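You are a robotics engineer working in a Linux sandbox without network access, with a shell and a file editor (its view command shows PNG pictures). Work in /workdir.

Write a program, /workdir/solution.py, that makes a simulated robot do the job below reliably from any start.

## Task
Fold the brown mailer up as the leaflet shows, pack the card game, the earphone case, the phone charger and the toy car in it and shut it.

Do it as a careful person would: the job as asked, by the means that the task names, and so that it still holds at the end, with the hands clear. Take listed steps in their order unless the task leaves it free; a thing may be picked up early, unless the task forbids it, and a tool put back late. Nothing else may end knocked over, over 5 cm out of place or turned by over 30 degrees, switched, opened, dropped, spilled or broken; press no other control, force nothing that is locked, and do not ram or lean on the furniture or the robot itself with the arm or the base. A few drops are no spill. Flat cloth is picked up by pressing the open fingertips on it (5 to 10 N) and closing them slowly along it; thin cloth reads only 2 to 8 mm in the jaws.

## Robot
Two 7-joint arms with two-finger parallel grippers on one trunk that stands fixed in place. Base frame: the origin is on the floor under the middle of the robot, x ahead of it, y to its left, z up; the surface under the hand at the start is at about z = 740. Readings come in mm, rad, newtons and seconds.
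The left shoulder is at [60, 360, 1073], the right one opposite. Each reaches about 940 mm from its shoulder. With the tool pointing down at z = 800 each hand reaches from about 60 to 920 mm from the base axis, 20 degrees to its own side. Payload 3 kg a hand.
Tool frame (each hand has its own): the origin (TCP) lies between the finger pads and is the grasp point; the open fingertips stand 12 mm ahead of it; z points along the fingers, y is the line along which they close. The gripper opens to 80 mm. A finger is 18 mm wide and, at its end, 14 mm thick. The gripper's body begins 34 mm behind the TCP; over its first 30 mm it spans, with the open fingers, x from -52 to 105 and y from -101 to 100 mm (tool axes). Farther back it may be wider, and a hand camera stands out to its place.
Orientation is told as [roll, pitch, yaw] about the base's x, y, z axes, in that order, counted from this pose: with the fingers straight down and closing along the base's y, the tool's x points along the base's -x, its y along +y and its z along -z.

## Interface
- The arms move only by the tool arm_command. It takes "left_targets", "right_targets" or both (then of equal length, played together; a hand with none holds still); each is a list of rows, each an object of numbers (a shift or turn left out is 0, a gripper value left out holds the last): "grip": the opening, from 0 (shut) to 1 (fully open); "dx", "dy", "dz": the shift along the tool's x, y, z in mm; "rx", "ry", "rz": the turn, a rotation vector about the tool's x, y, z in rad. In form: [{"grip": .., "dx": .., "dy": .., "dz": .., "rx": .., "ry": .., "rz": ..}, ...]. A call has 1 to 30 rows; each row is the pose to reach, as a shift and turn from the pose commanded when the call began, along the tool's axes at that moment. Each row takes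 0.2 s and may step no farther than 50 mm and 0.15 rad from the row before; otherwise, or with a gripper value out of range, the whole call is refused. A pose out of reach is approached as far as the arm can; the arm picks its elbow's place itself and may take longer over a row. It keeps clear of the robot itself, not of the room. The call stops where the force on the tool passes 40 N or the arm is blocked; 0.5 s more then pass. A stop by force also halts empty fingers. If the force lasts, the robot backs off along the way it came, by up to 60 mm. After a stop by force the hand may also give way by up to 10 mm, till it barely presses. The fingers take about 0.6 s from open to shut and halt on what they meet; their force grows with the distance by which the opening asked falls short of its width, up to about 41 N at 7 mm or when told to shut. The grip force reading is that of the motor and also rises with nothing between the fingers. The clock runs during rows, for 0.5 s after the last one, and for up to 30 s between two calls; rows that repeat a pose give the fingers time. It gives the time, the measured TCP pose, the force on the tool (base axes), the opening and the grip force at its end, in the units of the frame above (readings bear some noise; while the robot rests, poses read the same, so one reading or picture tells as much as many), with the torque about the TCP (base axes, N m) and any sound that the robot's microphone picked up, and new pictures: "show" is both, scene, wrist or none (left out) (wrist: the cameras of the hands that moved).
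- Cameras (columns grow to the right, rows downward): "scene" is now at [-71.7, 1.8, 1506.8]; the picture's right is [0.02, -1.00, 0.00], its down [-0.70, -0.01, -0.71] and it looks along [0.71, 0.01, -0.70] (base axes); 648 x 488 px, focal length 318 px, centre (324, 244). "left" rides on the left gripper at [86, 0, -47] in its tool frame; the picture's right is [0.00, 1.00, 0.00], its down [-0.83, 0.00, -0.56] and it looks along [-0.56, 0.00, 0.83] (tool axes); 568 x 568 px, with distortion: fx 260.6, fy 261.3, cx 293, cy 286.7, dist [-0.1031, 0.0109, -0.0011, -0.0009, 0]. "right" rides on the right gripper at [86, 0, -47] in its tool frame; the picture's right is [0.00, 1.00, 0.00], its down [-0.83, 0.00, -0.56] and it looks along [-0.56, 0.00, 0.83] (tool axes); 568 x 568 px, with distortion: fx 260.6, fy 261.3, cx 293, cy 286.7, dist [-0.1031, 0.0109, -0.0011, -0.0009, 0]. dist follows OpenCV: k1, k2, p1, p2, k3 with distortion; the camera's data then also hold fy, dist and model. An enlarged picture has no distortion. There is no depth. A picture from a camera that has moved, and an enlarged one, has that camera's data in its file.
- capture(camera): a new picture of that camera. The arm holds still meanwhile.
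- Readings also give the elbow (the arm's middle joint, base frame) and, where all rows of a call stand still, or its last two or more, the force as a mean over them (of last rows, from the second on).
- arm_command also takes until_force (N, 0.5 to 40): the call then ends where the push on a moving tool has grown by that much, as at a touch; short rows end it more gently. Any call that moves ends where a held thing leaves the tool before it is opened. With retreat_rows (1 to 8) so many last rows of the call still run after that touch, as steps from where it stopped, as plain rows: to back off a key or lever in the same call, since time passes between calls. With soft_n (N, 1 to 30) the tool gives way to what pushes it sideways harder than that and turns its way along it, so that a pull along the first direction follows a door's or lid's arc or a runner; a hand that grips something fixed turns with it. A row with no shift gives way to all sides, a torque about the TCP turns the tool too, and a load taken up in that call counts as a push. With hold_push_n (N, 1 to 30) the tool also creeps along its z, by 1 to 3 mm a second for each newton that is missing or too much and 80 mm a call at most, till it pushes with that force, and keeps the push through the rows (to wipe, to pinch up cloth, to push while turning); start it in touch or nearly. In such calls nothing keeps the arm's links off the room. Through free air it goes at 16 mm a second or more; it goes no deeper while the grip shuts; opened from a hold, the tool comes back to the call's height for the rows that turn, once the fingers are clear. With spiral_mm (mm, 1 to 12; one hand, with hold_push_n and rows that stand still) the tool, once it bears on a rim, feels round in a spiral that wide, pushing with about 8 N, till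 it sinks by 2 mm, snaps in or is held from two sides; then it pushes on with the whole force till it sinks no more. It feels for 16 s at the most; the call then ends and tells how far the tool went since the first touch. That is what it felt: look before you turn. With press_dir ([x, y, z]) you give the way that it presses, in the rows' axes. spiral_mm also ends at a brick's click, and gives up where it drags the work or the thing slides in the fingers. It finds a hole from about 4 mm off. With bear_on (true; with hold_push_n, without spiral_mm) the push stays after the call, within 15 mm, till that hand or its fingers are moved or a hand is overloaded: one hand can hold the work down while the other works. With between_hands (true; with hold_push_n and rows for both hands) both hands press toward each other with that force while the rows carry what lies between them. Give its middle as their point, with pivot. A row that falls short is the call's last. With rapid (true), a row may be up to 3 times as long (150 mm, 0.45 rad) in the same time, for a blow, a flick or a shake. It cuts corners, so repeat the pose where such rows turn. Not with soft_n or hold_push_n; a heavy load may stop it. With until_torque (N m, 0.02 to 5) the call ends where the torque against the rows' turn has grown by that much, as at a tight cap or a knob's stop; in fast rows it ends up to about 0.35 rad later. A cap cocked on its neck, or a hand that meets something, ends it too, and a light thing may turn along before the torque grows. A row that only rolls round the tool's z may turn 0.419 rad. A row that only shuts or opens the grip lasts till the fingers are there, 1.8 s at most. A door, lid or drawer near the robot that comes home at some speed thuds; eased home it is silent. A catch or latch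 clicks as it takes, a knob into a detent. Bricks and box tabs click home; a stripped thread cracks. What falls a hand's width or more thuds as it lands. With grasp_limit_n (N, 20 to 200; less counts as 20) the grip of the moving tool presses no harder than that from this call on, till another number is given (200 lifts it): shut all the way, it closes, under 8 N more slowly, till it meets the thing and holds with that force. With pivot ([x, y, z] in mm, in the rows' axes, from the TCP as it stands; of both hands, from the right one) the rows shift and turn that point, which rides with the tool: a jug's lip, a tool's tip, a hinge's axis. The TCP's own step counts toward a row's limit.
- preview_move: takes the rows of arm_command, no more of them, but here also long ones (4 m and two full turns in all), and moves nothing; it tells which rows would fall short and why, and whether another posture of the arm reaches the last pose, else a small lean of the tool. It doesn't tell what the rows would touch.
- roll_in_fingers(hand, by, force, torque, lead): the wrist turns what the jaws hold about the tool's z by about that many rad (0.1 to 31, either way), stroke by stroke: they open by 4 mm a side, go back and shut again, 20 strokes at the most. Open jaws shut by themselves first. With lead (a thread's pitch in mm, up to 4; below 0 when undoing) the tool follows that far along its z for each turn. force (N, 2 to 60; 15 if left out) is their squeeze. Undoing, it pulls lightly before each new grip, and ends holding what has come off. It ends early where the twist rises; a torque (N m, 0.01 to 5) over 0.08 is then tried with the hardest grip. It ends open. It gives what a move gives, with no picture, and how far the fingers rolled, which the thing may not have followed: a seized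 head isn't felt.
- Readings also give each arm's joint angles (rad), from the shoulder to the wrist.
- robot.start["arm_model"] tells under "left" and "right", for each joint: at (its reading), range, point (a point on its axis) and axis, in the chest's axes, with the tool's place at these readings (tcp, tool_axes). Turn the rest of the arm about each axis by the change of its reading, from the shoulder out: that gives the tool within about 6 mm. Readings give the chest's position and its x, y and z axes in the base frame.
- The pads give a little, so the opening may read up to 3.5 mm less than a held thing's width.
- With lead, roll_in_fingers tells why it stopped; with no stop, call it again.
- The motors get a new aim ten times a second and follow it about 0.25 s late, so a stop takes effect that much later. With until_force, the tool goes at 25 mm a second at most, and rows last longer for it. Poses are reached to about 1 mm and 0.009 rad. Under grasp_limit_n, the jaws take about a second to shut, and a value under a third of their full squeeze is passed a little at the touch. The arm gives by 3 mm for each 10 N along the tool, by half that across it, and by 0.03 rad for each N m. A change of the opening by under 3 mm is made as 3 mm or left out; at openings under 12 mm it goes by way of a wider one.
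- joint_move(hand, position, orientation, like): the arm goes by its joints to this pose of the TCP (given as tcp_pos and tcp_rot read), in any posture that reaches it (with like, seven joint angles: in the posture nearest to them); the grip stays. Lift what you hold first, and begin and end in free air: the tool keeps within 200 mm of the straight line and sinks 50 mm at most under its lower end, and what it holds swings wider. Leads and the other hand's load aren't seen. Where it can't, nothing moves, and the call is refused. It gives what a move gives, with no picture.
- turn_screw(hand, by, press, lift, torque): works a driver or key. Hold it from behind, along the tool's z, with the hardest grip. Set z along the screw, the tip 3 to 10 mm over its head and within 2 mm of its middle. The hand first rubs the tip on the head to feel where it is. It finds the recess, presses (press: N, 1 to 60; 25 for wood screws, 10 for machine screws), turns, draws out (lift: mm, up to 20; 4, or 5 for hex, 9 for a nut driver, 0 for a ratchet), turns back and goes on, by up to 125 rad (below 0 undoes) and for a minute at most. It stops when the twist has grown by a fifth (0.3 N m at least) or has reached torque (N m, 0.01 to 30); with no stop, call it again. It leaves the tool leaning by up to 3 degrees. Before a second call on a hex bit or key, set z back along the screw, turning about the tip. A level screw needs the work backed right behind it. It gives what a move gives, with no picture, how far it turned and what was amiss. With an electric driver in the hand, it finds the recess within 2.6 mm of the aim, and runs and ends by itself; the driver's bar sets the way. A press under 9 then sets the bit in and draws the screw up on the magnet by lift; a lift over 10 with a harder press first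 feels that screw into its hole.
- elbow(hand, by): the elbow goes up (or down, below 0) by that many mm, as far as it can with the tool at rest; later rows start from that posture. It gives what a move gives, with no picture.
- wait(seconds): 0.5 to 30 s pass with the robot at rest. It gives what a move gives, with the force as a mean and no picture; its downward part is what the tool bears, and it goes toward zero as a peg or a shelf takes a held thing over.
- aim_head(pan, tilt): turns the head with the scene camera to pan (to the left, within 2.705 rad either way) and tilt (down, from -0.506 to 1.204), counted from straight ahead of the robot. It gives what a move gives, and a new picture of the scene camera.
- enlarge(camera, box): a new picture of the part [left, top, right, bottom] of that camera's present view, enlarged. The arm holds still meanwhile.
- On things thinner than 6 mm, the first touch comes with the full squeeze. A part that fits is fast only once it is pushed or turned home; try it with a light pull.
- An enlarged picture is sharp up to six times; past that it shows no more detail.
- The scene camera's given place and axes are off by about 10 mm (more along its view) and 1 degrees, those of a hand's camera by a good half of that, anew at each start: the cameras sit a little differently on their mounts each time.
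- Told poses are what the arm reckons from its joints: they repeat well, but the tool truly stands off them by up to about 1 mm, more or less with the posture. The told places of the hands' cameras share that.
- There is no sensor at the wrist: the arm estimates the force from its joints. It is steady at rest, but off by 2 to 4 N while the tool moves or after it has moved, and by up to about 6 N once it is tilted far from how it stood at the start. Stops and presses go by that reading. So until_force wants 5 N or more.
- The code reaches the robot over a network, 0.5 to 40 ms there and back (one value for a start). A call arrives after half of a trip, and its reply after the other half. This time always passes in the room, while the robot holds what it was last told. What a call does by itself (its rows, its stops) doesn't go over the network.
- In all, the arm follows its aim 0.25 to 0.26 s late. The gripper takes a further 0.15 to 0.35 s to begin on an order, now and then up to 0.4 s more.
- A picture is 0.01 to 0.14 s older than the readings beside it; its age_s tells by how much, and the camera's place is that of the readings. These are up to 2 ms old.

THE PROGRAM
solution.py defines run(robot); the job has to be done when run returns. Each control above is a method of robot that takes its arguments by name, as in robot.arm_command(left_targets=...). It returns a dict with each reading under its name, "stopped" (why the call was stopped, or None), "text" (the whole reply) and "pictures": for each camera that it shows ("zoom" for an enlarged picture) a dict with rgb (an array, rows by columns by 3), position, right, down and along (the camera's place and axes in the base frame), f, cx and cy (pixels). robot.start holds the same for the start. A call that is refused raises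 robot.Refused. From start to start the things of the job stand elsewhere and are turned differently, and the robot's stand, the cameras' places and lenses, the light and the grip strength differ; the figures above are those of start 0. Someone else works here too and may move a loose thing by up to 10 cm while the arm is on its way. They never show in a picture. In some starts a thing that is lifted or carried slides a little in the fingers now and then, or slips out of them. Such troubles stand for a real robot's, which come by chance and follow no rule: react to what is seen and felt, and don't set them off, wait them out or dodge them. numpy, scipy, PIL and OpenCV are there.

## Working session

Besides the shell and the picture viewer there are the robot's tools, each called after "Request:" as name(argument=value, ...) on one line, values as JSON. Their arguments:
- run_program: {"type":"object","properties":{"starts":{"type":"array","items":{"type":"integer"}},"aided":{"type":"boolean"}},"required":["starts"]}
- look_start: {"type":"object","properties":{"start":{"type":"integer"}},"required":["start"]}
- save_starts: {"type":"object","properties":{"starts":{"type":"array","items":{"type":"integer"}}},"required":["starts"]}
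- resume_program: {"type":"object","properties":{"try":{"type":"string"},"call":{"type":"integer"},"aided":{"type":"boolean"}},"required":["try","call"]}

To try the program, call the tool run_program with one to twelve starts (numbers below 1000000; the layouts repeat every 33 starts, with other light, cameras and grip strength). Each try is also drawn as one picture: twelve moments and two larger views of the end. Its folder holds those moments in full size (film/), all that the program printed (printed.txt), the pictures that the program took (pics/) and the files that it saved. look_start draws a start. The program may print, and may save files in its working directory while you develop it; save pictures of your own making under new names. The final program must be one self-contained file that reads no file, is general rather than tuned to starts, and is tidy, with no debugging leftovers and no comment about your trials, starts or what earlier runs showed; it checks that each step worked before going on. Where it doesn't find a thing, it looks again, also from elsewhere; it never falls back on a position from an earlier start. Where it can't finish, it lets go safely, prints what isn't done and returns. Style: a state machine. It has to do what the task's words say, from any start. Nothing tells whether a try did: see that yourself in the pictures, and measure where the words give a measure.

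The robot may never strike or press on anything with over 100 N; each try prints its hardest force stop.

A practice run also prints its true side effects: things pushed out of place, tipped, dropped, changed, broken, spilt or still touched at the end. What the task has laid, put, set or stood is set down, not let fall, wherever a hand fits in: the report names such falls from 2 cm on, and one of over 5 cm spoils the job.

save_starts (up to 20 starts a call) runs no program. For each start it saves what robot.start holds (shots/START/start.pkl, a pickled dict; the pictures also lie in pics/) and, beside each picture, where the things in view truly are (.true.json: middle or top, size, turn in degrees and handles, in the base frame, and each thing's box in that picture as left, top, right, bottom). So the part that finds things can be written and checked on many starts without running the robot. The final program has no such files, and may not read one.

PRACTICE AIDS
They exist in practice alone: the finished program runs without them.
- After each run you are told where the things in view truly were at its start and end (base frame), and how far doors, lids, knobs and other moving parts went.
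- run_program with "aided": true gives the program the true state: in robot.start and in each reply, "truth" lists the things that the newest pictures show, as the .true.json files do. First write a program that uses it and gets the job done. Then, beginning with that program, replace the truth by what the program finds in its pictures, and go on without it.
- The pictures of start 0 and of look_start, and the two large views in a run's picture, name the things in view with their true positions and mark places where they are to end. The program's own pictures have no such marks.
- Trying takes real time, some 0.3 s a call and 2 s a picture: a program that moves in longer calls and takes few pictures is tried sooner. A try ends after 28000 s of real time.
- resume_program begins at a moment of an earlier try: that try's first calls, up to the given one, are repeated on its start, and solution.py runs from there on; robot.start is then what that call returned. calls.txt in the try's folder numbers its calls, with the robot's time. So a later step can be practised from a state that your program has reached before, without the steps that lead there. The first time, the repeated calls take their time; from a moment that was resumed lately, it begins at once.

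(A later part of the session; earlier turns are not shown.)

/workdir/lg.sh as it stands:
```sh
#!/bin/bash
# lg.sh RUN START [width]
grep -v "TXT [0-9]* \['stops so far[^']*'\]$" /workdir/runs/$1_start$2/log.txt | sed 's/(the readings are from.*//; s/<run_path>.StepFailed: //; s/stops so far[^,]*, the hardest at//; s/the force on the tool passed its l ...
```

```bash
cd /workdir; ls runs | tail -20; cat mock.py | head -150
```

```text
029_start3
030_start3
031_start3
032_start3
033_start3
034_start3
035_start3
036_start3
037_start0
037_start11
037_start16
037_start18
037_start7
037_start9
038_start1
038_start16
038_start2
038_start6
038_start7
038_start9
"""the stand-in with cameras, tray and items: python mock.py LAYOUT [stop]"""
import sys,os,pickle,numpy as np,cv2,sur,ik
from sur import Rot,D
LAY=pickle.load(open('/workdir/lay.pkl','rb'))
for L in LAY: L['edge']=min((428,478,528),key=lambda e:abs(e-L['edge']))
sur.ITEMS['phone charger']=((46,36,20),.03,'.95 .95 .95'); sur.ITEMS['earphone case']=((56,44,20),.03,'.15 .15 .15')
LONG={'F':'front wall','B':'back wall','lid':'lid','tuck':'tuck flap'}
for k,n in (('L','left'),('R','right')): LONG.update({k+'o':n+' outer wall',k+'t':n+' wall top',k+'i':n+' inner wall',k+'Fe':n+' front ear',k+'Be':n+' back ear',k+'w':n+' lid wing'})
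class Mock(sur.Sim):
    def __init__(s,i,**kw):
        L=LAY[i]; x,y,w=L['tray']; xml=getattr(sur,'xml0',sur.xml); sur.xml0=xml
        tray=f'<body name="tray" pos="{x/1e3} {y/1e3} .74" euler="0 0 {w}">'+''.join(f'<geom name="tray{k}" type="box" pos="{p}" size="{z}" rgba=".8 .58 .3 1"/>' for k,(p,z) in enumerate((('0 0 .0025','.09 .1125 .0025'),('.0875 0 .008','.0025 .1125 .008'),('-.0875 0 .008','.0025 .1125 .008'),('0 .11 .008','.09 .0025 .008'),('0 -.11 .008','.09 .0025 .008'))))+'</body>'
        sur.xml=lambda P:xml(P).replace('</worldbody>',tray+'</worldbody>').replace('.5 .56 .56 1','.55 .55 .55 1')
        kw.setdefault('pose',tuple(L['m'])); kw.setdefault('items',{n:(p[0],p[1],745.2+sur.ITEMS[n][0][2]/2,p[2]) for n,p in L['items'].items()})
        super().__init__(edge=L['edge'],mup=1.1,**kw); r=np.random.default_rng(i); s.err={c:(r.normal(0,3,3),Rot.from_rotvec(r.normal(0,.3*D,3)).as_matrix()) for c in ('left','right','scene')}
        s.pan,s.tilt=.1,.8; s.start.update({'head pan, tilt':[.1,.8],'truth':[]}); s.nl=len(s.latched); s.pics=[]; s.hook=None
    def arm_command(s,**k):
        if s.hook: s.hook(s,k)
        r=super().arm_command(**k)
        if len(s.latched)>s.nl: r['text']='heard: click, click'; s.nl=len(s.latched)
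        if r['stopped']: r['text']='stopped: '+r['stopped']
        return r
    def aim_head(s,pan,tilt): s.pan,s.tilt=pan,tilt; return s.capture('scene')
    def enlarge(s,camera,box):
        bad={k:v for k,v in s.touch.items() if v>1 and ('.' in k.split('>')[1] or 'tray' in k or k.split('.')[1][:3] not in('pad','tip','fin'))}
        if bad: open('log.txt','a').write('      touch '+' '.join('%s:%.0f'%kv for kv in bad.items())+'\n')
        s.touch={}; s.snap('%.0f'%s.d.time,az=-60,el=35,dist=800); return dict(s.read(None),truth=s.things())
    def things(s):
        q=s.truth(); out=[dict(name='brown mailer',centre=[q['x'],q['y'],q['z']],yaw=q['yaw'],tilt=q['tilt'])]+[dict(name='brown mailer '+LONG[k],now=v) for k,v in q['ang'].items()]
        for n in s.P['items']: p,R=s.pose(n); out.append(dict(name=n,centre=p.round(1).tolist(),yaw=round(np.arctan2(R[1,0],R[0,0])/D),tilt=round(np.arccos(min(1,R[2,2]))/D)))
        return out
    def capture(s,camera):
        if camera=='scene':
            o=np.array([-71.7,1.8,1506.8]); A=(Rot.from_euler('ZY',[s.pan,s.tilt]).as_matrix()@np.array([[0,-1,0],[0,0,-1],[1,0,0.]]).T).T; W,H,f=648,488,318
        else:
            p,R=s.pose(camera); o=p+R@[86,0,-47]; A=np.array([[0,1,0],[-.829,0,-.559],[-.559,0,.829]])@R.T; W,H,f=568,568,260
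        e,E=s.err[camera]; ot=(o+e@A)/1e3; At=E@A; im=np.full((H*2,W*2,3),(62,56,52),np.uint8); polys=[]
        for g,(pts,eq) in enumerate(s.hulls()):
            name=s.m.geom(g).name; Rg=s.d.geom_xmat[g].reshape(3,3); P=pts@Rg.T+s.d.geom_xpos[g]
            if name=='table':
                x0,x1,y0,y1=P[:,0].min(),P[:,0].max(),-.5,1.1
                for x in np.arange(x0,x1,.05):
                    for y in np.arange(y0,y1,.05): polys.append((-1e3,np.array([[x+a,y+b,.74] for a in (0,.0505) for b in (0,.0505)]),(135,135,135)))
            elif not name.startswith(camera+'.'):
                hand='.' in name; inside=name in sur.ITEMS
                polys.append((P[:,2].mean()+(.05 if inside else 0)+hand*.1-(.02 if name.startswith('tray') else 0),P,tuple(map(float,s.m.geom_rgba[g][:3]*225))))
        for _,P,c in sorted(polys,key=lambda t:t[0]):
            q=(P-ot)@At.T
            if q[:,2].min()>.02: cv2.fillConvexPoly(im,cv2.convexHull(np.int32(((q[:,:2]/q[:,2:]*f+(W/2,H/2))*2-.5)*16)),c,shift=4)
        im=cv2.resize(im,(W,H),interpolation=cv2.INTER_AREA); s.pics.append(im)
        return dict(s.read(None),truth=s.things(),pictures={camera:dict(rgb=im,position=o,right=A[0],down=A[1],along=A[2],f=f,cx=W/2,cy=H/2)})
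def margins(s):
    out=[]
    for t,cmd in s.track[::3]:
        for h,(p,R) in cmd.items():
            m=ik.ARM[h].margin(p,R)[0]
            if m<.12: out.append('%s t%.0f %s %.1f'%(h[0],t,p.round().astype(int).tolist(),m))
    return out
def load():
    import glob; G={}; exec(''.join(open(f).read() for f in sorted(glob.glob('/workdir/src/[a-z]_*.py'))),G); return G
def enter(d):
    os.makedirs(d,exist_ok=True); os.chdir(d)
    for f in ('log.txt','moves.txt','states.txt','looks.txt'): open(f,'w').close()
if __name__=='__main__':
    i=int(sys.argv[1]); enter(f'/workdir/mock/{i}'); G=load(); G['DEV'].update(stop=(sys.argv[2:] or [None])[0]); s=Mock(i); G['run'](s)
    print(open('log.txt').read()); print('IK',margins(s)); s.film(6,'film.png')
```

```bash
cd /workdir && cat mont.py; cat vt.py; ls runs/038_start6/pics | grep png | tr '\n' ' '; grep -n "spot\|PACK\|FAILED\|TXT" runs/038_start6/log.txt | sed -n '1,200p' | cut -c1-190 | tail -60
```

```text
import sys
from PIL import Image, ImageDraw
def mont(files,out,cols=3,w=520):
    ims=[Image.open(f).convert('RGB') for f in files]
    h=max(int(i.size[1]*w/i.size[0]) for i in ims)
    rows=(len(ims)+cols-1)//cols
    W=Image.new('RGB',(w*cols,h*rows))
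    for k,i in enumerate(ims):
        j=i.resize((w,int(i.size[1]*w/i.size[0])),Image.LANCZOS)
        ImageDraw.Draw(j).text((3,3),files[k].split('/')[-1],fill=(255,255,0))
        W.paste(j,((k%cols)*w,(k//cols)*h))
    W.save(out)
if __name__=='__main__':
    mont(sys.argv[3:],'/workdir/pics/m.png',int(sys.argv[1]),int(sys.argv[2]))
"""helpers for offline vision tests"""
import json,pickle,time,sys,glob
exec(open('/workdir/src/a_geometry.py').read()+open('/workdir/src/b_vision.py').read())
np.set_printoptions(precision=2,suppress=True,linewidth=200)
def loadpic(f):
    c=json.load(open(f.replace('.png','.json'))); c['rgb']=cv2.imread(f)[:,:,::-1].copy(); return c
def newcams(): return {c:Camera(c) for c in ('left','right','scene')}
def grid(x0,x1,y0,y1,n=30): return np.array([(x,y,740.) for x in np.linspace(x0,x1,n) for y in np.linspace(y0,y1,n)])
def truth(s):
    th={}
    for cam in ('left','right','scene'):
        for t in json.load(open(f'/workdir/shots/{s}/pics/000_{cam}.true.json'))['things']: th[t['name']]=t
    return th
def overlay(view,shape,state,reach=3,k=1.5,crop=None):
    h,w=view.rgb.shape[:2]; X,Y=np.meshgrid(np.arange(0,w,1/k),np.arange(0,h,1/k)); sp=np.stack([X,Y],-1)-view.centre
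    im=np.ascontiguousarray(np.clip(view.colours(sp)*1.3,0,255).astype(np.uint8)[...,::-1])
    n,s,nm=silhouette(shape,state,view); o,f=find_edges(view,s,nm,reach)
    for p,ff,oo in zip(s,f,o): cv2.circle(im,tuple(np.int32((p+view.centre)*k*16)),16,(0,255,0) if ff and abs(oo)<1.5 else (0,0,255),-1,shift=4)
    return im
def sheet(ims,cols,out='/workdir/pics/m.png'):
    h=max(i.shape[0] for i in ims); w=max(i.shape[1] for i in ims); W=np.zeros((h*((len(ims)+cols-1)//cols),w*cols,3),np.uint8)
    for k,i in enumerate(ims): W[k//cols*h:k//cols*h+i.shape[0],k%cols*w:k%cols*w+i.shape[1]]=i
    cv2.imwrite(out,W)
000_left.png 000_right.png 000_scene.png 001_scene.png 003_left.png 004_right.png 007_left.png 008_right.png 009_scene.png 015_left.png 016_right.png 017_scene.png 018_zoom.png 024_left.png 025_right.png 026_zoom.png 036_left.png 037_right.png 038_zoom.png 053_left.png 054_right.png 055_zoom.png 066_left.png 067_right.png 068_zoom.png 080_zoom.png 085_zoom.png 088_zoom.png 092_left.png 093_right.png 094_zoom.png 104_left.png 105_right.png 106_zoom.png 117_zoom.png 122_zoom.png 125_zoom.png 129_left.png 130_right.png 131_zoom.png 135_right.png 137_right.png 147_right.png 148_left.png 149_zoom.png 153_right.png 163_right.png 164_left.png 165_zoom.png 170_right.png 178_zoom.png 182_left.png 183_right.png 184_zoom.png 187_right.png 189_right.png 199_right.png 200_left.png 201_zoom.png 206_right.png 213_zoom.png 218_left.png 219_right.png 220_zoom.png 223_right.png 225_right.png 227_right.png 237_right.png 238_left.png 239_zoom.png 240_zoom.png 244_left.png 245_right.png 246_zoom.png 250_right.png 252_right.png 254_right.png 255_zoom.png 259_left.png 260_right.png 261_zoom.png 264_right.png 266_right.png 268_right.png 269_zoom.png 14:      TXT 68 ['heard: click, click']
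20:      TXT 92 ["stopped in row 4 (right hand): the force on the tool changed by as much as was asked; the commanded pose now lies on the row's line, as far along as the tool got"]
23:      TXT 99 ['heard: click, click']
26:PACK  #106 t224
28:    spot #109 card game [ 777.  -241.6   42. ] ([777.0, -242.0, 753.0], -46.0, 0) ERR [0.3 0.3] -2
29:    spot #109 earphone case [ 716.2 -189.3   36. ] ([715.0, -190.0, 755.0], 45.0, 0) ERR [ 1.3 -0.4] -9
30:    spot #109 toy car [ 709.6 -318.2   54. ] ([709.0, -318.0, 754.0], 55.0, 0) ERR [ 0.2 -0.6] -1
31:    spot #109 phone charger [ 642.2 -266.5   42. ] ([649.0, -260.0, 755.0], 39.0, 0) ERR [-9.4 -0.8] 3
32:    spot #111 card game [ 776.6 -241.2   44. ] ([777.0, -242.0, 753.0], -46.0, 0) ERR [0.3 0.9] 0
33:      TXT 118 ["stopped in row 4 (right hand): the force on the tool changed by as much as was asked; the commanded pose now lies on the row's line, as far along as the tool got"]
35:    spot #122 card game [558.9 194.7   4. ] ([558.0, 195.0, 751.0], -86.0, 0) ERR [ 0.9 -0.3] 0
36:PACK 1 #123 t251
37:    spot #126 earphone case [ 714.1 -191.4   48. ] ([715.0, -190.0, 755.0], 45.0, 0) ERR [-1.6 -0.4] 3
38:      TXT 133 ["stopped in row 4 (right hand): the force on the tool changed by as much as was asked; the commanded pose now lies on the row's line, as far along as the tool got"]
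40:    spot #137 earphone case [564.8 125.9  10. ] ([566.0, 127.0, 753.0], 5.0, 0) ERR [-1.3 -1. ] 5
41:PACK 2 #138 t272
42:    spot #141 toy car [ 709.2 -318.6   58. ] ([709.0, -318.0, 754.0], 55.0, 0) ERR [-0.4 -0.5] 3
43:      TXT 145 ['stopped in row 3 (right hand): the held thing left the tool; the commanded pose is now the measured one']
44:    FAILED <run_path>.StepFailed: the toy car slipped out of the fingers
47:PACK 2 #154 t296
48:    spot #157 toy car [ 705.4 -313.2   52. ] ([706.0, -313.0, 754.0], 51.0, 0) ERR [-0.5  0.3] 1
49:    spot #157 phone charger [ 642.2 -266.5   40. ] ([649.0, -260.0, 755.0], 39.0, 0) ERR [-9.4 -0.8] 1
50:    spot #159 toy car [ 705.  -315.2   52. ] ([706.0, -313.0, 754.0], 51.0, 0) ERR [-2.3 -0.6] 1
51:      TXT 166 ["stopped in row 4 (right hand): the force on the tool changed by as much as was asked; the commanded pose now lies on the row's line, as far along as the tool got"]
53:    spot #170 toy car [560.4 193.9   0. ] ([562.0, 195.0, 769.0], 4.0, 0) ERR [-1.6 -1. ] -4
54:PACK 3 #171 t322
55:    spot #174 phone charger [ 643.5 -265.2   38. ] ([649.0, -260.0, 755.0], 39.0, 0) ERR [-7.5 -0.6] -1
56:      TXT 179 ['stopped in row 12 (right hand): the held thing left the tool; the commanded pose is now the measured one']
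57:    FAILED <run_path>.StepFailed: the phone charger slipped out of the fingers
60:PACK 3 #187 t344
61:    spot #190 phone charger None ([565.0, -169.0, 750.0], 4.0, 0) 
62:    spot #192 phone charger [ 559.  -170.8    2. ] ([565.0, -169.0, 750.0], 4.0, 0) ERR [-6.1 -1.4] -2
63:    spot #194 phone charger [ 560.3 -170.4    0. ] ([565.0, -169.0, 750.0], 4.0, 0) ERR [-4.8 -1.1] -4
64:      TXT 201 ["stopped in row 4 (right hand): the force on the tool changed by as much as was asked; the commanded pose now lies on the row's line, as far along as the tool got"]
66:    spot #205 phone charger None ([569.0, 128.0, 773.0], 7.0, 0) 
67:    FAILED <run_path>.StepFailed: the phone charger is not at its place in the box
70:PACK 3 #212 t373
71:    spot #215 phone charger None ([569.0, 128.0, 773.0], 7.0, 0) 
72:    spot #217 phone charger None ([569.0, 128.0, 773.0], 7.0, 0) 
73:    spot #219 phone charger None ([569.0, 128.0, 773.0], 7.0, 0) 
74:    FAILED <run_path>.StepFailed: the phone charger is not to be seen
77:PACK 3 #226 t389
78:    spot #229 phone charger None ([569.0, 128.0, 773.0], 7.0, 0) 
79:    spot #231 phone charger None ([569.0, 128.0, 773.0], 7.0, 0) 
80:    spot #233 phone charger None ([569.0, 128.0, 773.0], 7.0, 0) 
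81:    FAILED <run_path>.StepFailed: the phone charger is not to be seen
```

```bash
cd /workdir && P=runs/038_start6/pics; python mont.py 3 568 $P/135_right.png $P/187_right.png $P/189_right.png $P/225_right.png $P/227_right.png $P/237_right.png
```

```text
(no output)
```

View /workdir/pics/m.png

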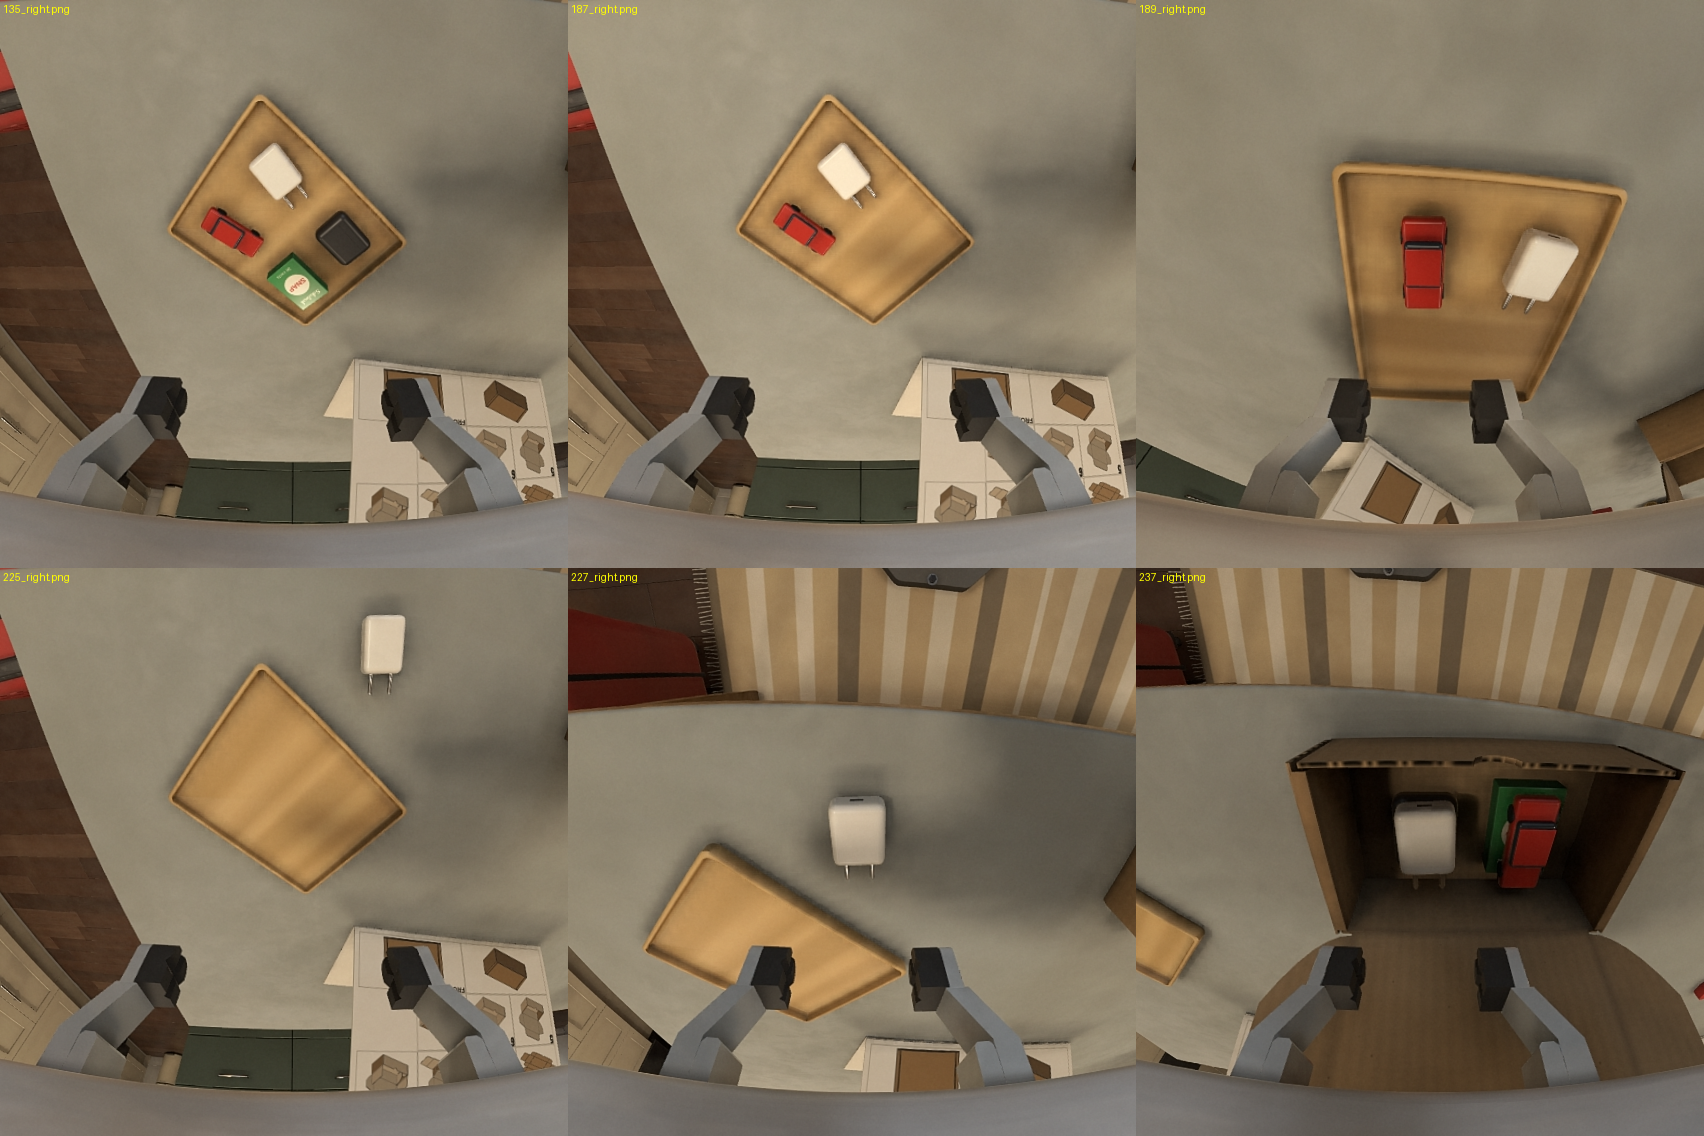

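```bash
cd /workdir; ./lg.sh 038 1 220 | head -40; echo; sed -n '1,60p' runs/038_start1/moves.txt | cut -c1-200 | sed -n '1,48p'
```

```text
SURVEY  #0 t0
ALIGN  #8 t6 edge [430.   -0.5] tray [ 650. -152.  120.]
    look #16 t19 ok 0.78 cpu0.4 x=537 y=170 yaw=-57 | ERR -0.7 1.3 0.9 
    look #23 t30 ok 0.69 cpu0.4 x=496 y=161 yaw=-15 | ERR -0.3 0.2 0.7 
    look #30 t39 ok 0.56 cpu0.4 x=466 y=151 | ERR -0.7 0.2 0.6 
    look #37 t48 ok 0.57 cpu0.5 x=462 y=150 | ERR 0.1 0.6 -0.3 
FRONT  #37 t48
    look #46 t68 ok 0.56 cpu1.6 front=83 x=463 y=151 | ERR -1.1 0.9 0.0 Lfrea=-14
BACK  #46 t68
      TXT 52 [' 45 N', 'stopped in row 4 (left hand):  at 45 N 
    FAILED a hand was stopped: stopped in row 4 (left hand):  at 45 N 
    failed #53 t88 g0/50 front=83 back=140 Rbaea=-10 Lbaea=-10 lid=-14 x=472 y=139
    look #59 t95 LOST 0.00 cpu0.7 front=82 back=74 Lbaea=-10 lid=-13 x=483 y=74 yaw=8 | ERR -21.1 77.9 -7.0 Lfrea=-14 back=-74 Lbaea=10 lid=13 x=-21 y=78 yaw=-7
    OVERRIDE
BACK  #59 t95
      TXT 65 [' 45 N', 'stopped in row 4 (left hand):  at 44 N 
    FAILED a hand was stopped: stopped in row 4 (left hand):  at 44 N 
    failed #66 t115 g2/50 front=82 back=139 Rbaea=-8 Lbaea=-8 lid=-16 x=490 y=65 yaw=9
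    look #72 t123 LOST 0.02 cpu0.9 front=82 back=77 Lbaea=-8 lid=-14 x=502 y=9 yaw=9 | ERR -19.0 65.0 -1.0 x=-19 y=65
    OVERRIDE
BACK  #72 t123
      TXT 74 [' 65 N', 'stopped in row 19 (left hand):  at 65 N 
    FAILED a hand was stopped: stopped in row 19 (left hand):  at 65 N 
    failed #75 t132 g10/50 front=82 back=76 lid=-14 x=503 y=9 yaw=9
    look #81 t140 ok 0.57 cpu0.7 front=82 back=76 lid=-14 x=503 y=9 yaw=9 | ERR -0.7 1.2 -0.0 Lbaea=-6
BACK  #81 t140
      TXT 83 [' 130 N', 'stopped in row 19 (left hand):  at 130 N 
    FAILED a hand was stopped: stopped in row 19 (left hand):  at 130 N 
    failed #84 t150 g0/50 front=82 back=76 lid=-14 x=503 y=9 yaw=9

2 2.8 l [548.2 333.6 992.5] F[-1.  2.  1.] g80 q[ 0.1 -0.1 -0.1  2.4 -0.   0.8  0.1] r [548.9  63.9 992.1] F[ 1. -0.  1.] g80 q[ 0.4  0.4  0.3  1.8 -0.1  1.   0.8]
5 6.2 l [658.5 371.3 951.5] F[-1.  0.  1.] g80 q[-0.   0.3 -0.   2.   0.3  0.9 -1.8] r [658.5  26.3 952.1] F[-0.  1.  1.] g80 q[ 0.1  0.6  0.6  1.6 -0.2  0.9 -0.9]
9 10.3 l [686.6 273.5 758.7] F[-1.  4.  4.] g0 q[-0.1  0.7  0.2  2.  -0.   0.1 -2. ] r [586.1  99.3 758.7] F[-3. -1.  7.] g0 q[ 0.7  0.9  0.1  1.6 -0.6  0.7  0.2]
10 15.0 l [507.1 255.4 758.8] F[1. 3. 7.] g0 q[ 0.9  0.6 -0.4  2.6  0.6 -0.1 -1.1] r [605.8  81.2 758.3] F[-0. -2.  7.] g0 q[ 0.3  0.9  0.3  1.7 -0.8  0.4 -0.8]
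11 16.5 l [504.4 255.  826.3] F[ 1.  1. -0.] g0 q[ 1.3  0.4 -0.8  2.6  0.6  0.1 -1.1] r [604.6  82.  826.2] F[1. 0. 1.] g0 q[ 0.3  0.8  0.4  1.8 -0.8  0.4 -0.9]
12 18.9 l [ 530.5  344.9 1001.8] F[-2.  2.  0.] g80 q[ 1.3 -0.5 -1.3  2.4 -0.3  0.9 -1.3] r [ 531.2   40.4 1001. ] F[-0.  1.  1.] g80 q[-0.1  0.3  0.8  2.  -0.1  0.8 -0.8]
17 22.2 l [610.6 267.5 758.1] F[-1.  2.  6.] g0 q[ 2.6 -1.  -2.3  1.8 -0.9  1.1 -1.3] r [512.4  93.4 758.5] F[-3. -3. 11.] g0 q[ 0.2  0.9  0.5  1.7 -0.2  0.7 -0.3]
18 27.0 l [442.2 263.7 757.7] F[1. 3. 9.] g0 q[ 2.2 -0.7 -2.2  2.5 -0.7  0.6 -0.4] r [541.   88.8 758.6] F[-3. -4.  8.] g0 q[ 0.3  1.1  0.6  1.4 -0.5  1.2 -1.1]
19 28.3 l [441.9 263.7 826.1] F[-2.  2.  1.] g0 q[ 2.  -0.6 -2.   2.6 -0.5  0.7 -0.5] r [539.6  88.  825.3] F[-2.  1. -1.] g0 q[ 0.3  0.9  0.6  1.4 -0.4  1.2 -1.1]
20 30.2 l [ 520.   358.  1002.3] F[-0.  3.  0.] g80 q[ 1.3 -0.7 -1.3  2.4 -0.6  1.  -1.1] r [ 520.3   52.6 1002.2] F[0. 0. 2.] g80 q[-0.1  0.3  0.8  2.  -0.1  0.8 -0.8]
24 33.3 l [523.3 287.3 757.8] F[-2.  3.  7.] g0 q[ 2.3 -0.9 -2.2  2.2 -0.9  1.  -1. ] r [493.7  89.9 758.3] F[-3. -2.  7.] g0 q[ 0.2  0.9  0.6  1.7 -0.3  0.9 -0.6]
25 36.3 l [452.5 278.4 757.9] F[4. 6. 5.] g0 q[ 2.2 -0.8 -2.2  2.4 -0.9  0.8 -0.7] r [481.3  80.8 758.3] F[2. 0. 5.] g0 q[ 0.2  0.9  0.6  1.7 -0.4  0.9 -0.8]
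26 37.6 l [451.2 278.  825.5] F[-0.  2. -1.] g0 q[ 2.  -0.6 -1.9  2.5 -0.7  0.9 -0.8] r [480.2  80.1 825.8] F[-0.  0.  0.] g0 q[ 0.2  0.8  0.7  1.8 -0.3  1.  -0.8]
27 39.3 l [ 519.4  357.6 1001.8] F[-2.  2.  0.] g80 q[ 1.3 -0.7 -1.3  2.4 -0.6  1.  -1.1] r [ 519.7   53.  1001.8] F[-0. -1.  1.] g80 q[-0.1  0.3  0.9  2.  -0.1  0.8 -0.8]
31 42.4 l [473.7 281.4 757.8] F[-5.  3.  8.] g0 q[ 2.2 -0.8 -2.2  2.3 -0.9  0.9 -0.8] r [468.8  81.4 758.3] F[-3. -3.  7.] g0 q[ 0.2  0.9  0.6  1.8 -0.3  0.8 -0.6]
32 45.3 l [465.2 281.1 757.8] F[4. 2. 7.] g0 q[ 2.2 -0.8 -2.2  2.4 -0.9  0.8 -0.8] r [468.5  81.1 758.3] F[-4.  0.  6.] g0 q[ 0.2  0.9  0.6  1.8 -0.3  0.9 -0.7]
33 46.6 l [463.  280.6 826.2] F[-2.  2. -1.] g0 q[ 2.1 -0.6 -2.   2.4 -0.7  0.9 -0.9] r [468.2  80.3 825.9] F[-0.  1. -2.] g0 q[ 0.2  0.7  0.7  1.8 -0.3  1.  -0.7]
34 48.4 l [ 520.   357.7 1001.9] F[1. 1. 1.] g80 q[ 1.3 -0.7 -1.3  2.4 -0.6  1.  -1.1] r [ 520.1   52.4 1001.9] F[0. 0. 2.] g80 q[-0.1  0.3  0.9  2.  -0.1  0.8 -0.8]
38 52.8 l [513.6 170.8 757. ] F[-5.  2. 26.] g50 q[ 2.4 -0.9 -2.3  2.4 -0.8  0.2 -0.8] r [394.4  23.1 725.2] F[ 0. -2.  1.] g0 q[ 0.2  0.8  0.6  2.5  0.  -0.5 -1.1]
39 56.3 l [513.8 171.3 757. ] F[-3.  5. 24.] g50 q[ 2.4 -0.9 -2.3  2.4 -0.8  0.2 -0.8] r [393.7 114.6 779.3] F[ -2. -11.   9.] g0 q[ 0.4  0.6  0.5  2.3  0.1  0.  -0.9]
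40 62.8 l [514.2 171.5 757.1] F[-3.  5. 24.] g50 q[ 2.4 -0.9 -2.3  2.4 -0.8  0.2 -0.8] r [393.9 115.5 778.5] F[-1. -9.  7.] g0 q[ 0.4  0.7  0.5  2.3  0.1  0.  -0.9]
41 64.7 l [514.2 171.4 757.1] F[-3.  6. 24.] g50 q[ 2.4 -0.9 -2.3  2.4 -0.8  0.2 -0.8] r [394.9  25.  820.9] F[-1.  0.  0.] g0 q[ 0.   0.6  0.7  2.6  0.  -0.3 -1. ]
42 66.5 l [510.7 260.7 834.4] F[0. 3. 0.] g50 q[ 1.9 -0.8 -2.   2.5 -0.7  0.4 -1.1] r [396.3 -15.2 876.2] F[ 2. -0.  1.] g0 q[-0.5  0.4  1.1  2.7 -0.1 -0.2 -1. ]
43 68.2 l [ 519.8  358.8 1001.3] F[-4.  2.  0.] g80 q[ 1.3 -0.7 -1.3  2.4 -0.6  1.  -1.2] r [ 520.2   53.5 1001.6] F[-1. -2.  0.] g80 q[-0.2  0.4  0.9  2.  -0.2  0.8 -0.7]
47 73.7 l [393.3 440.1 725.3] F[-0.  4.  2.] g0 q[ 1.4 -1.  -2.3  2.6 -1.2  0.3 -1.4] r [507.7 138.2 757.8] F[-4. -5. 21.] g50 q[ 0.2  0.9  0.6  1.9 -0.4  0.2 -0.7]
48 78.2 l [396.8 282.2 736. ] F[-1.  5.  1.] g0 q[ 1.7 -1.2 -2.4  2.7 -0.9  0.  -1.5] r [508.4 138.5 757.7] F[-3. -3. 21.] g50 q[ 0.2  0.9  0.6  1.9 -0.4  0.2 -0.7]
49 80.3 l [398.1 233.4 784.7] F[-2.  9. -0.] g0 q[ 1.6 -1.3 -2.3  2.8 -0.9  0.1 -1.5] r [508.5 138.6 757.7] F[-3. -3. 21.] g50 q[ 0.2  0.9  0.6  1.9 -0.4  0.2 -0.7]
50 83.0 l [451.7 192.7 781.4] F[-10.  12.   8.] g0 q[ 2.1 -0.9 -2.2  2.6 -0.7  0.1 -1.1] r [511.5 135.5 758. ] F[ 3. -5. 18.] g50 q[ 0.1  1.   0.6  1.9 -0.4  0.1 -0.7]
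51 86.6 l [453.4 185.1 775.5] F[ 2.  4. 10.] g0 q[ 2.2 -0.9 -2.3  2.6 -0.7  0.1 -1.1] r [510.1 -34.1 864.6] F[0. 1. 1.] g50 q[-0.5  0.6  1.   2.3 -0.4  0.3 -0.8]
52 88.1 l [453.7 177.9 777.2] F[-1.  1.  8.] g0 q[ 2.6 -0.6 -2.4  2.6 -0.7  0.1 -0.8] r [510.1 -36.4 863.8] F[-1. -1.  1.] g50 q[-0.5  0.6  1.   2.3 -0.4  0.3 -0.8]
54 90.5 l [453.5 198.7 832.7] F[ 1.  2. -0.] g12 q[ 2.1 -0.5 -2.   2.7 -0.6  0.2 -0.9] r [510.  -35.  864.1] F[-2. -0.  1.] g50 q[-0.5  0.6  1.   2.3 -0.4  0.3 -0.8]
55 92.8 l [453.6 198.5 832.6] F[-1.  2. -1.] g12 q[ 2.1 -0.5 -2.   2.7 -0.6  0.2 -0.9] r [510.3 -59.6 918.7] F[-0.  2. -1.] g62 q[-0.8  0.6  1.3  2.4 -0.3  0.4 -0.9]
56 94.9 l [ 519.8  361.4 1000. ] F[-1.  2.  1.] g80 q[ 1.3 -0.6 -1.3  2.4 -0.5  0.9 -1.2] r [ 520.2   54.6 1001.2] F[-1.  0.  2.] g80 q[-0.3  0.5  1.1  2.  -0.4  0.8 -0.6]
60 100.7 l [379.7 353.2 723.1] F[-1.  3.  0.] g0 q[ 0.9  0.7 -0.8  2.7  2.   1.  -3.2] r [530.2  64.7 757.6] F[-7. -6. 24.] g50 q[-0.1  1.   0.7  1.9 -0.6  0.3 -0.8]
61 105.0 l [402.8 196.4 734.3] F[1. 5. 1.] g0 q[ 1.1  0.7 -0.8  2.7  2.2  1.2 -3. ] r [530.3  64.8 757.6] F[-6. -6. 24.] g50 q[-0.1  1.   0.7  1.9 -0.6  0.3 -0.8]
62 107.2 l [409.6 147.  783.7] F[-1.  3. -0.] g0 q[ 1.2  0.5 -0.8  2.7  2.2  1.2 -3. ] r [530.3  64.9 757.6] F[-6. -6. 24.] g50 q[-0.1  1.   0.7  1.9 -0.6  0.3 -0.8]
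63 109.7 l [470.6 115.5 778.7] F[-5. 10.  9.] g0 q[ 1.3  0.6 -0.8  2.4  1.9  0.9 -2.5] r [530.8  63.4 757.9] F[-3. -4. 21.] g50 q[-0.2  1.   0.8  2.  -0.6  0.3 -0.8]
64 113.4 l [472.8 107.8 774.9] F[-2.  4. 10.] g0 q[ 1.3  0.6 -0.8  2.4  1.9  0.8 -2.5] r [ 553.  -105.7  864.2] F[-0.  2.  1.] g50 q[-0.8  0.8  1.1  2.3 -0.5  0.5 -1. ]
65 114.9 l [475.2 102.  778.3] F[2. 3. 9.] g2 q[ 1.4  0.6 -0.8  2.4  1.6  0.6 -2.1] r [ 552.9 -106.4  864.3] F[-0.  1.  1.] g50 q[-0.8  0.8  1.1  2.3 -0.5  0.5 -1. ]
67 118.4 l [471.  120.1 832.8] F[-0.  1. -0.] g14 q[ 1.6  0.5 -1.   2.5  1.4  0.6 -2. ] r [ 552.7 -105.9  864.2] F[-1.  0.  1.] g50 q[-0.8  0.8  1.1  2.3 -0.5  0.5 -1. ]
68 120.8 l [471.3 120.6 832.4] F[ 1.  3. -0.] g14 q[ 1.6  0.5 -1.   2.5  1.4  0.6 -2. ] r [ 556.  -131.3  918.6] F[0. 0. 1.] g62 q[-1.   0.7  1.3  2.3 -0.5  0.6 -1.1]
69 123.2 l [519.1 246.2 999.5] F[-1.  3.  1.] g80 q[ 2.2  0.3 -2.   2.4  0.6  0.9 -1.8] r [ 520.6  -59.2 1001.2] F[ 0. -2.  0.] g80 q[-0.9  0.4  1.5  2.2 -0.4  0.8 -0.8]
73 127.8 l [393.  285.1 722.5] F[-0.  3.  1.] g0 q[ 2.6 -0.6 -2.6  2.6  2.2  0.2 -3.6] r [548.8   0.7 757.6] F[-4. -3. 23.] g50 q[-0.3  1.   0.8  2.  -0.7  0.3 -0.9]
74 132.2 l [417.3 131.8 752.9] F[-0.  3.  1.] g10 q[ 2.7 -0.7 -2.4  2.5  2.2  0.5 -3.6] r [549.5   1.5 757.9] F[ 1. -1.  2.] g50 q[-0.3  1.   0.8  2.  -0.7  0.3 -0.9]
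76 135.0 l [402.2 176.6 789.1] F[ 0.  5. -1.] g22 q[ 2.4 -0.5 -2.2  2.7  2.1  0.5 -3.4] r [549.2   1.1 757.8] F[ 0. -1.  3.] g50 q[-0.3  1.   0.8  2.  -0.7  0.3 -0.9]
77 137.2 l [402.5 176.3 789. ] F[ 0.  3. -1.] g22 q[ 2.4 -0.5 -2.2  2.7  2.1  0.5 -3.4] r [552.4 -23.1 812.2] F[-1. -1.  0.] g62 q[-0.4  0.9  0.9  2.1 -0.6  0.4 -0.9]
78 140.3 l [ 521.   181.1 1001.3] F[-1.  2.  1.] g80 q[ 2.   0.6 -1.8  2.3  0.9  1.1 -1.9] r [ 519.6 -123.8 1010.3] F[ 0. -0.  0.] g80 q[-1.2  0.5  1.7  2.3 -0.4  0.8 -0.8]
82 145.0 l [395.2 285.3 724.2] F[-2.  3.  2.] g0 q[ 1.2  0.7 -0.9  2.7  2.1  1.  -3. ] r [549.6   2.  758.1] F[ 0. -0.  5.] g50 q[-0.3  1.   0.8  2.  -0.6  0.3 -0.9]
```

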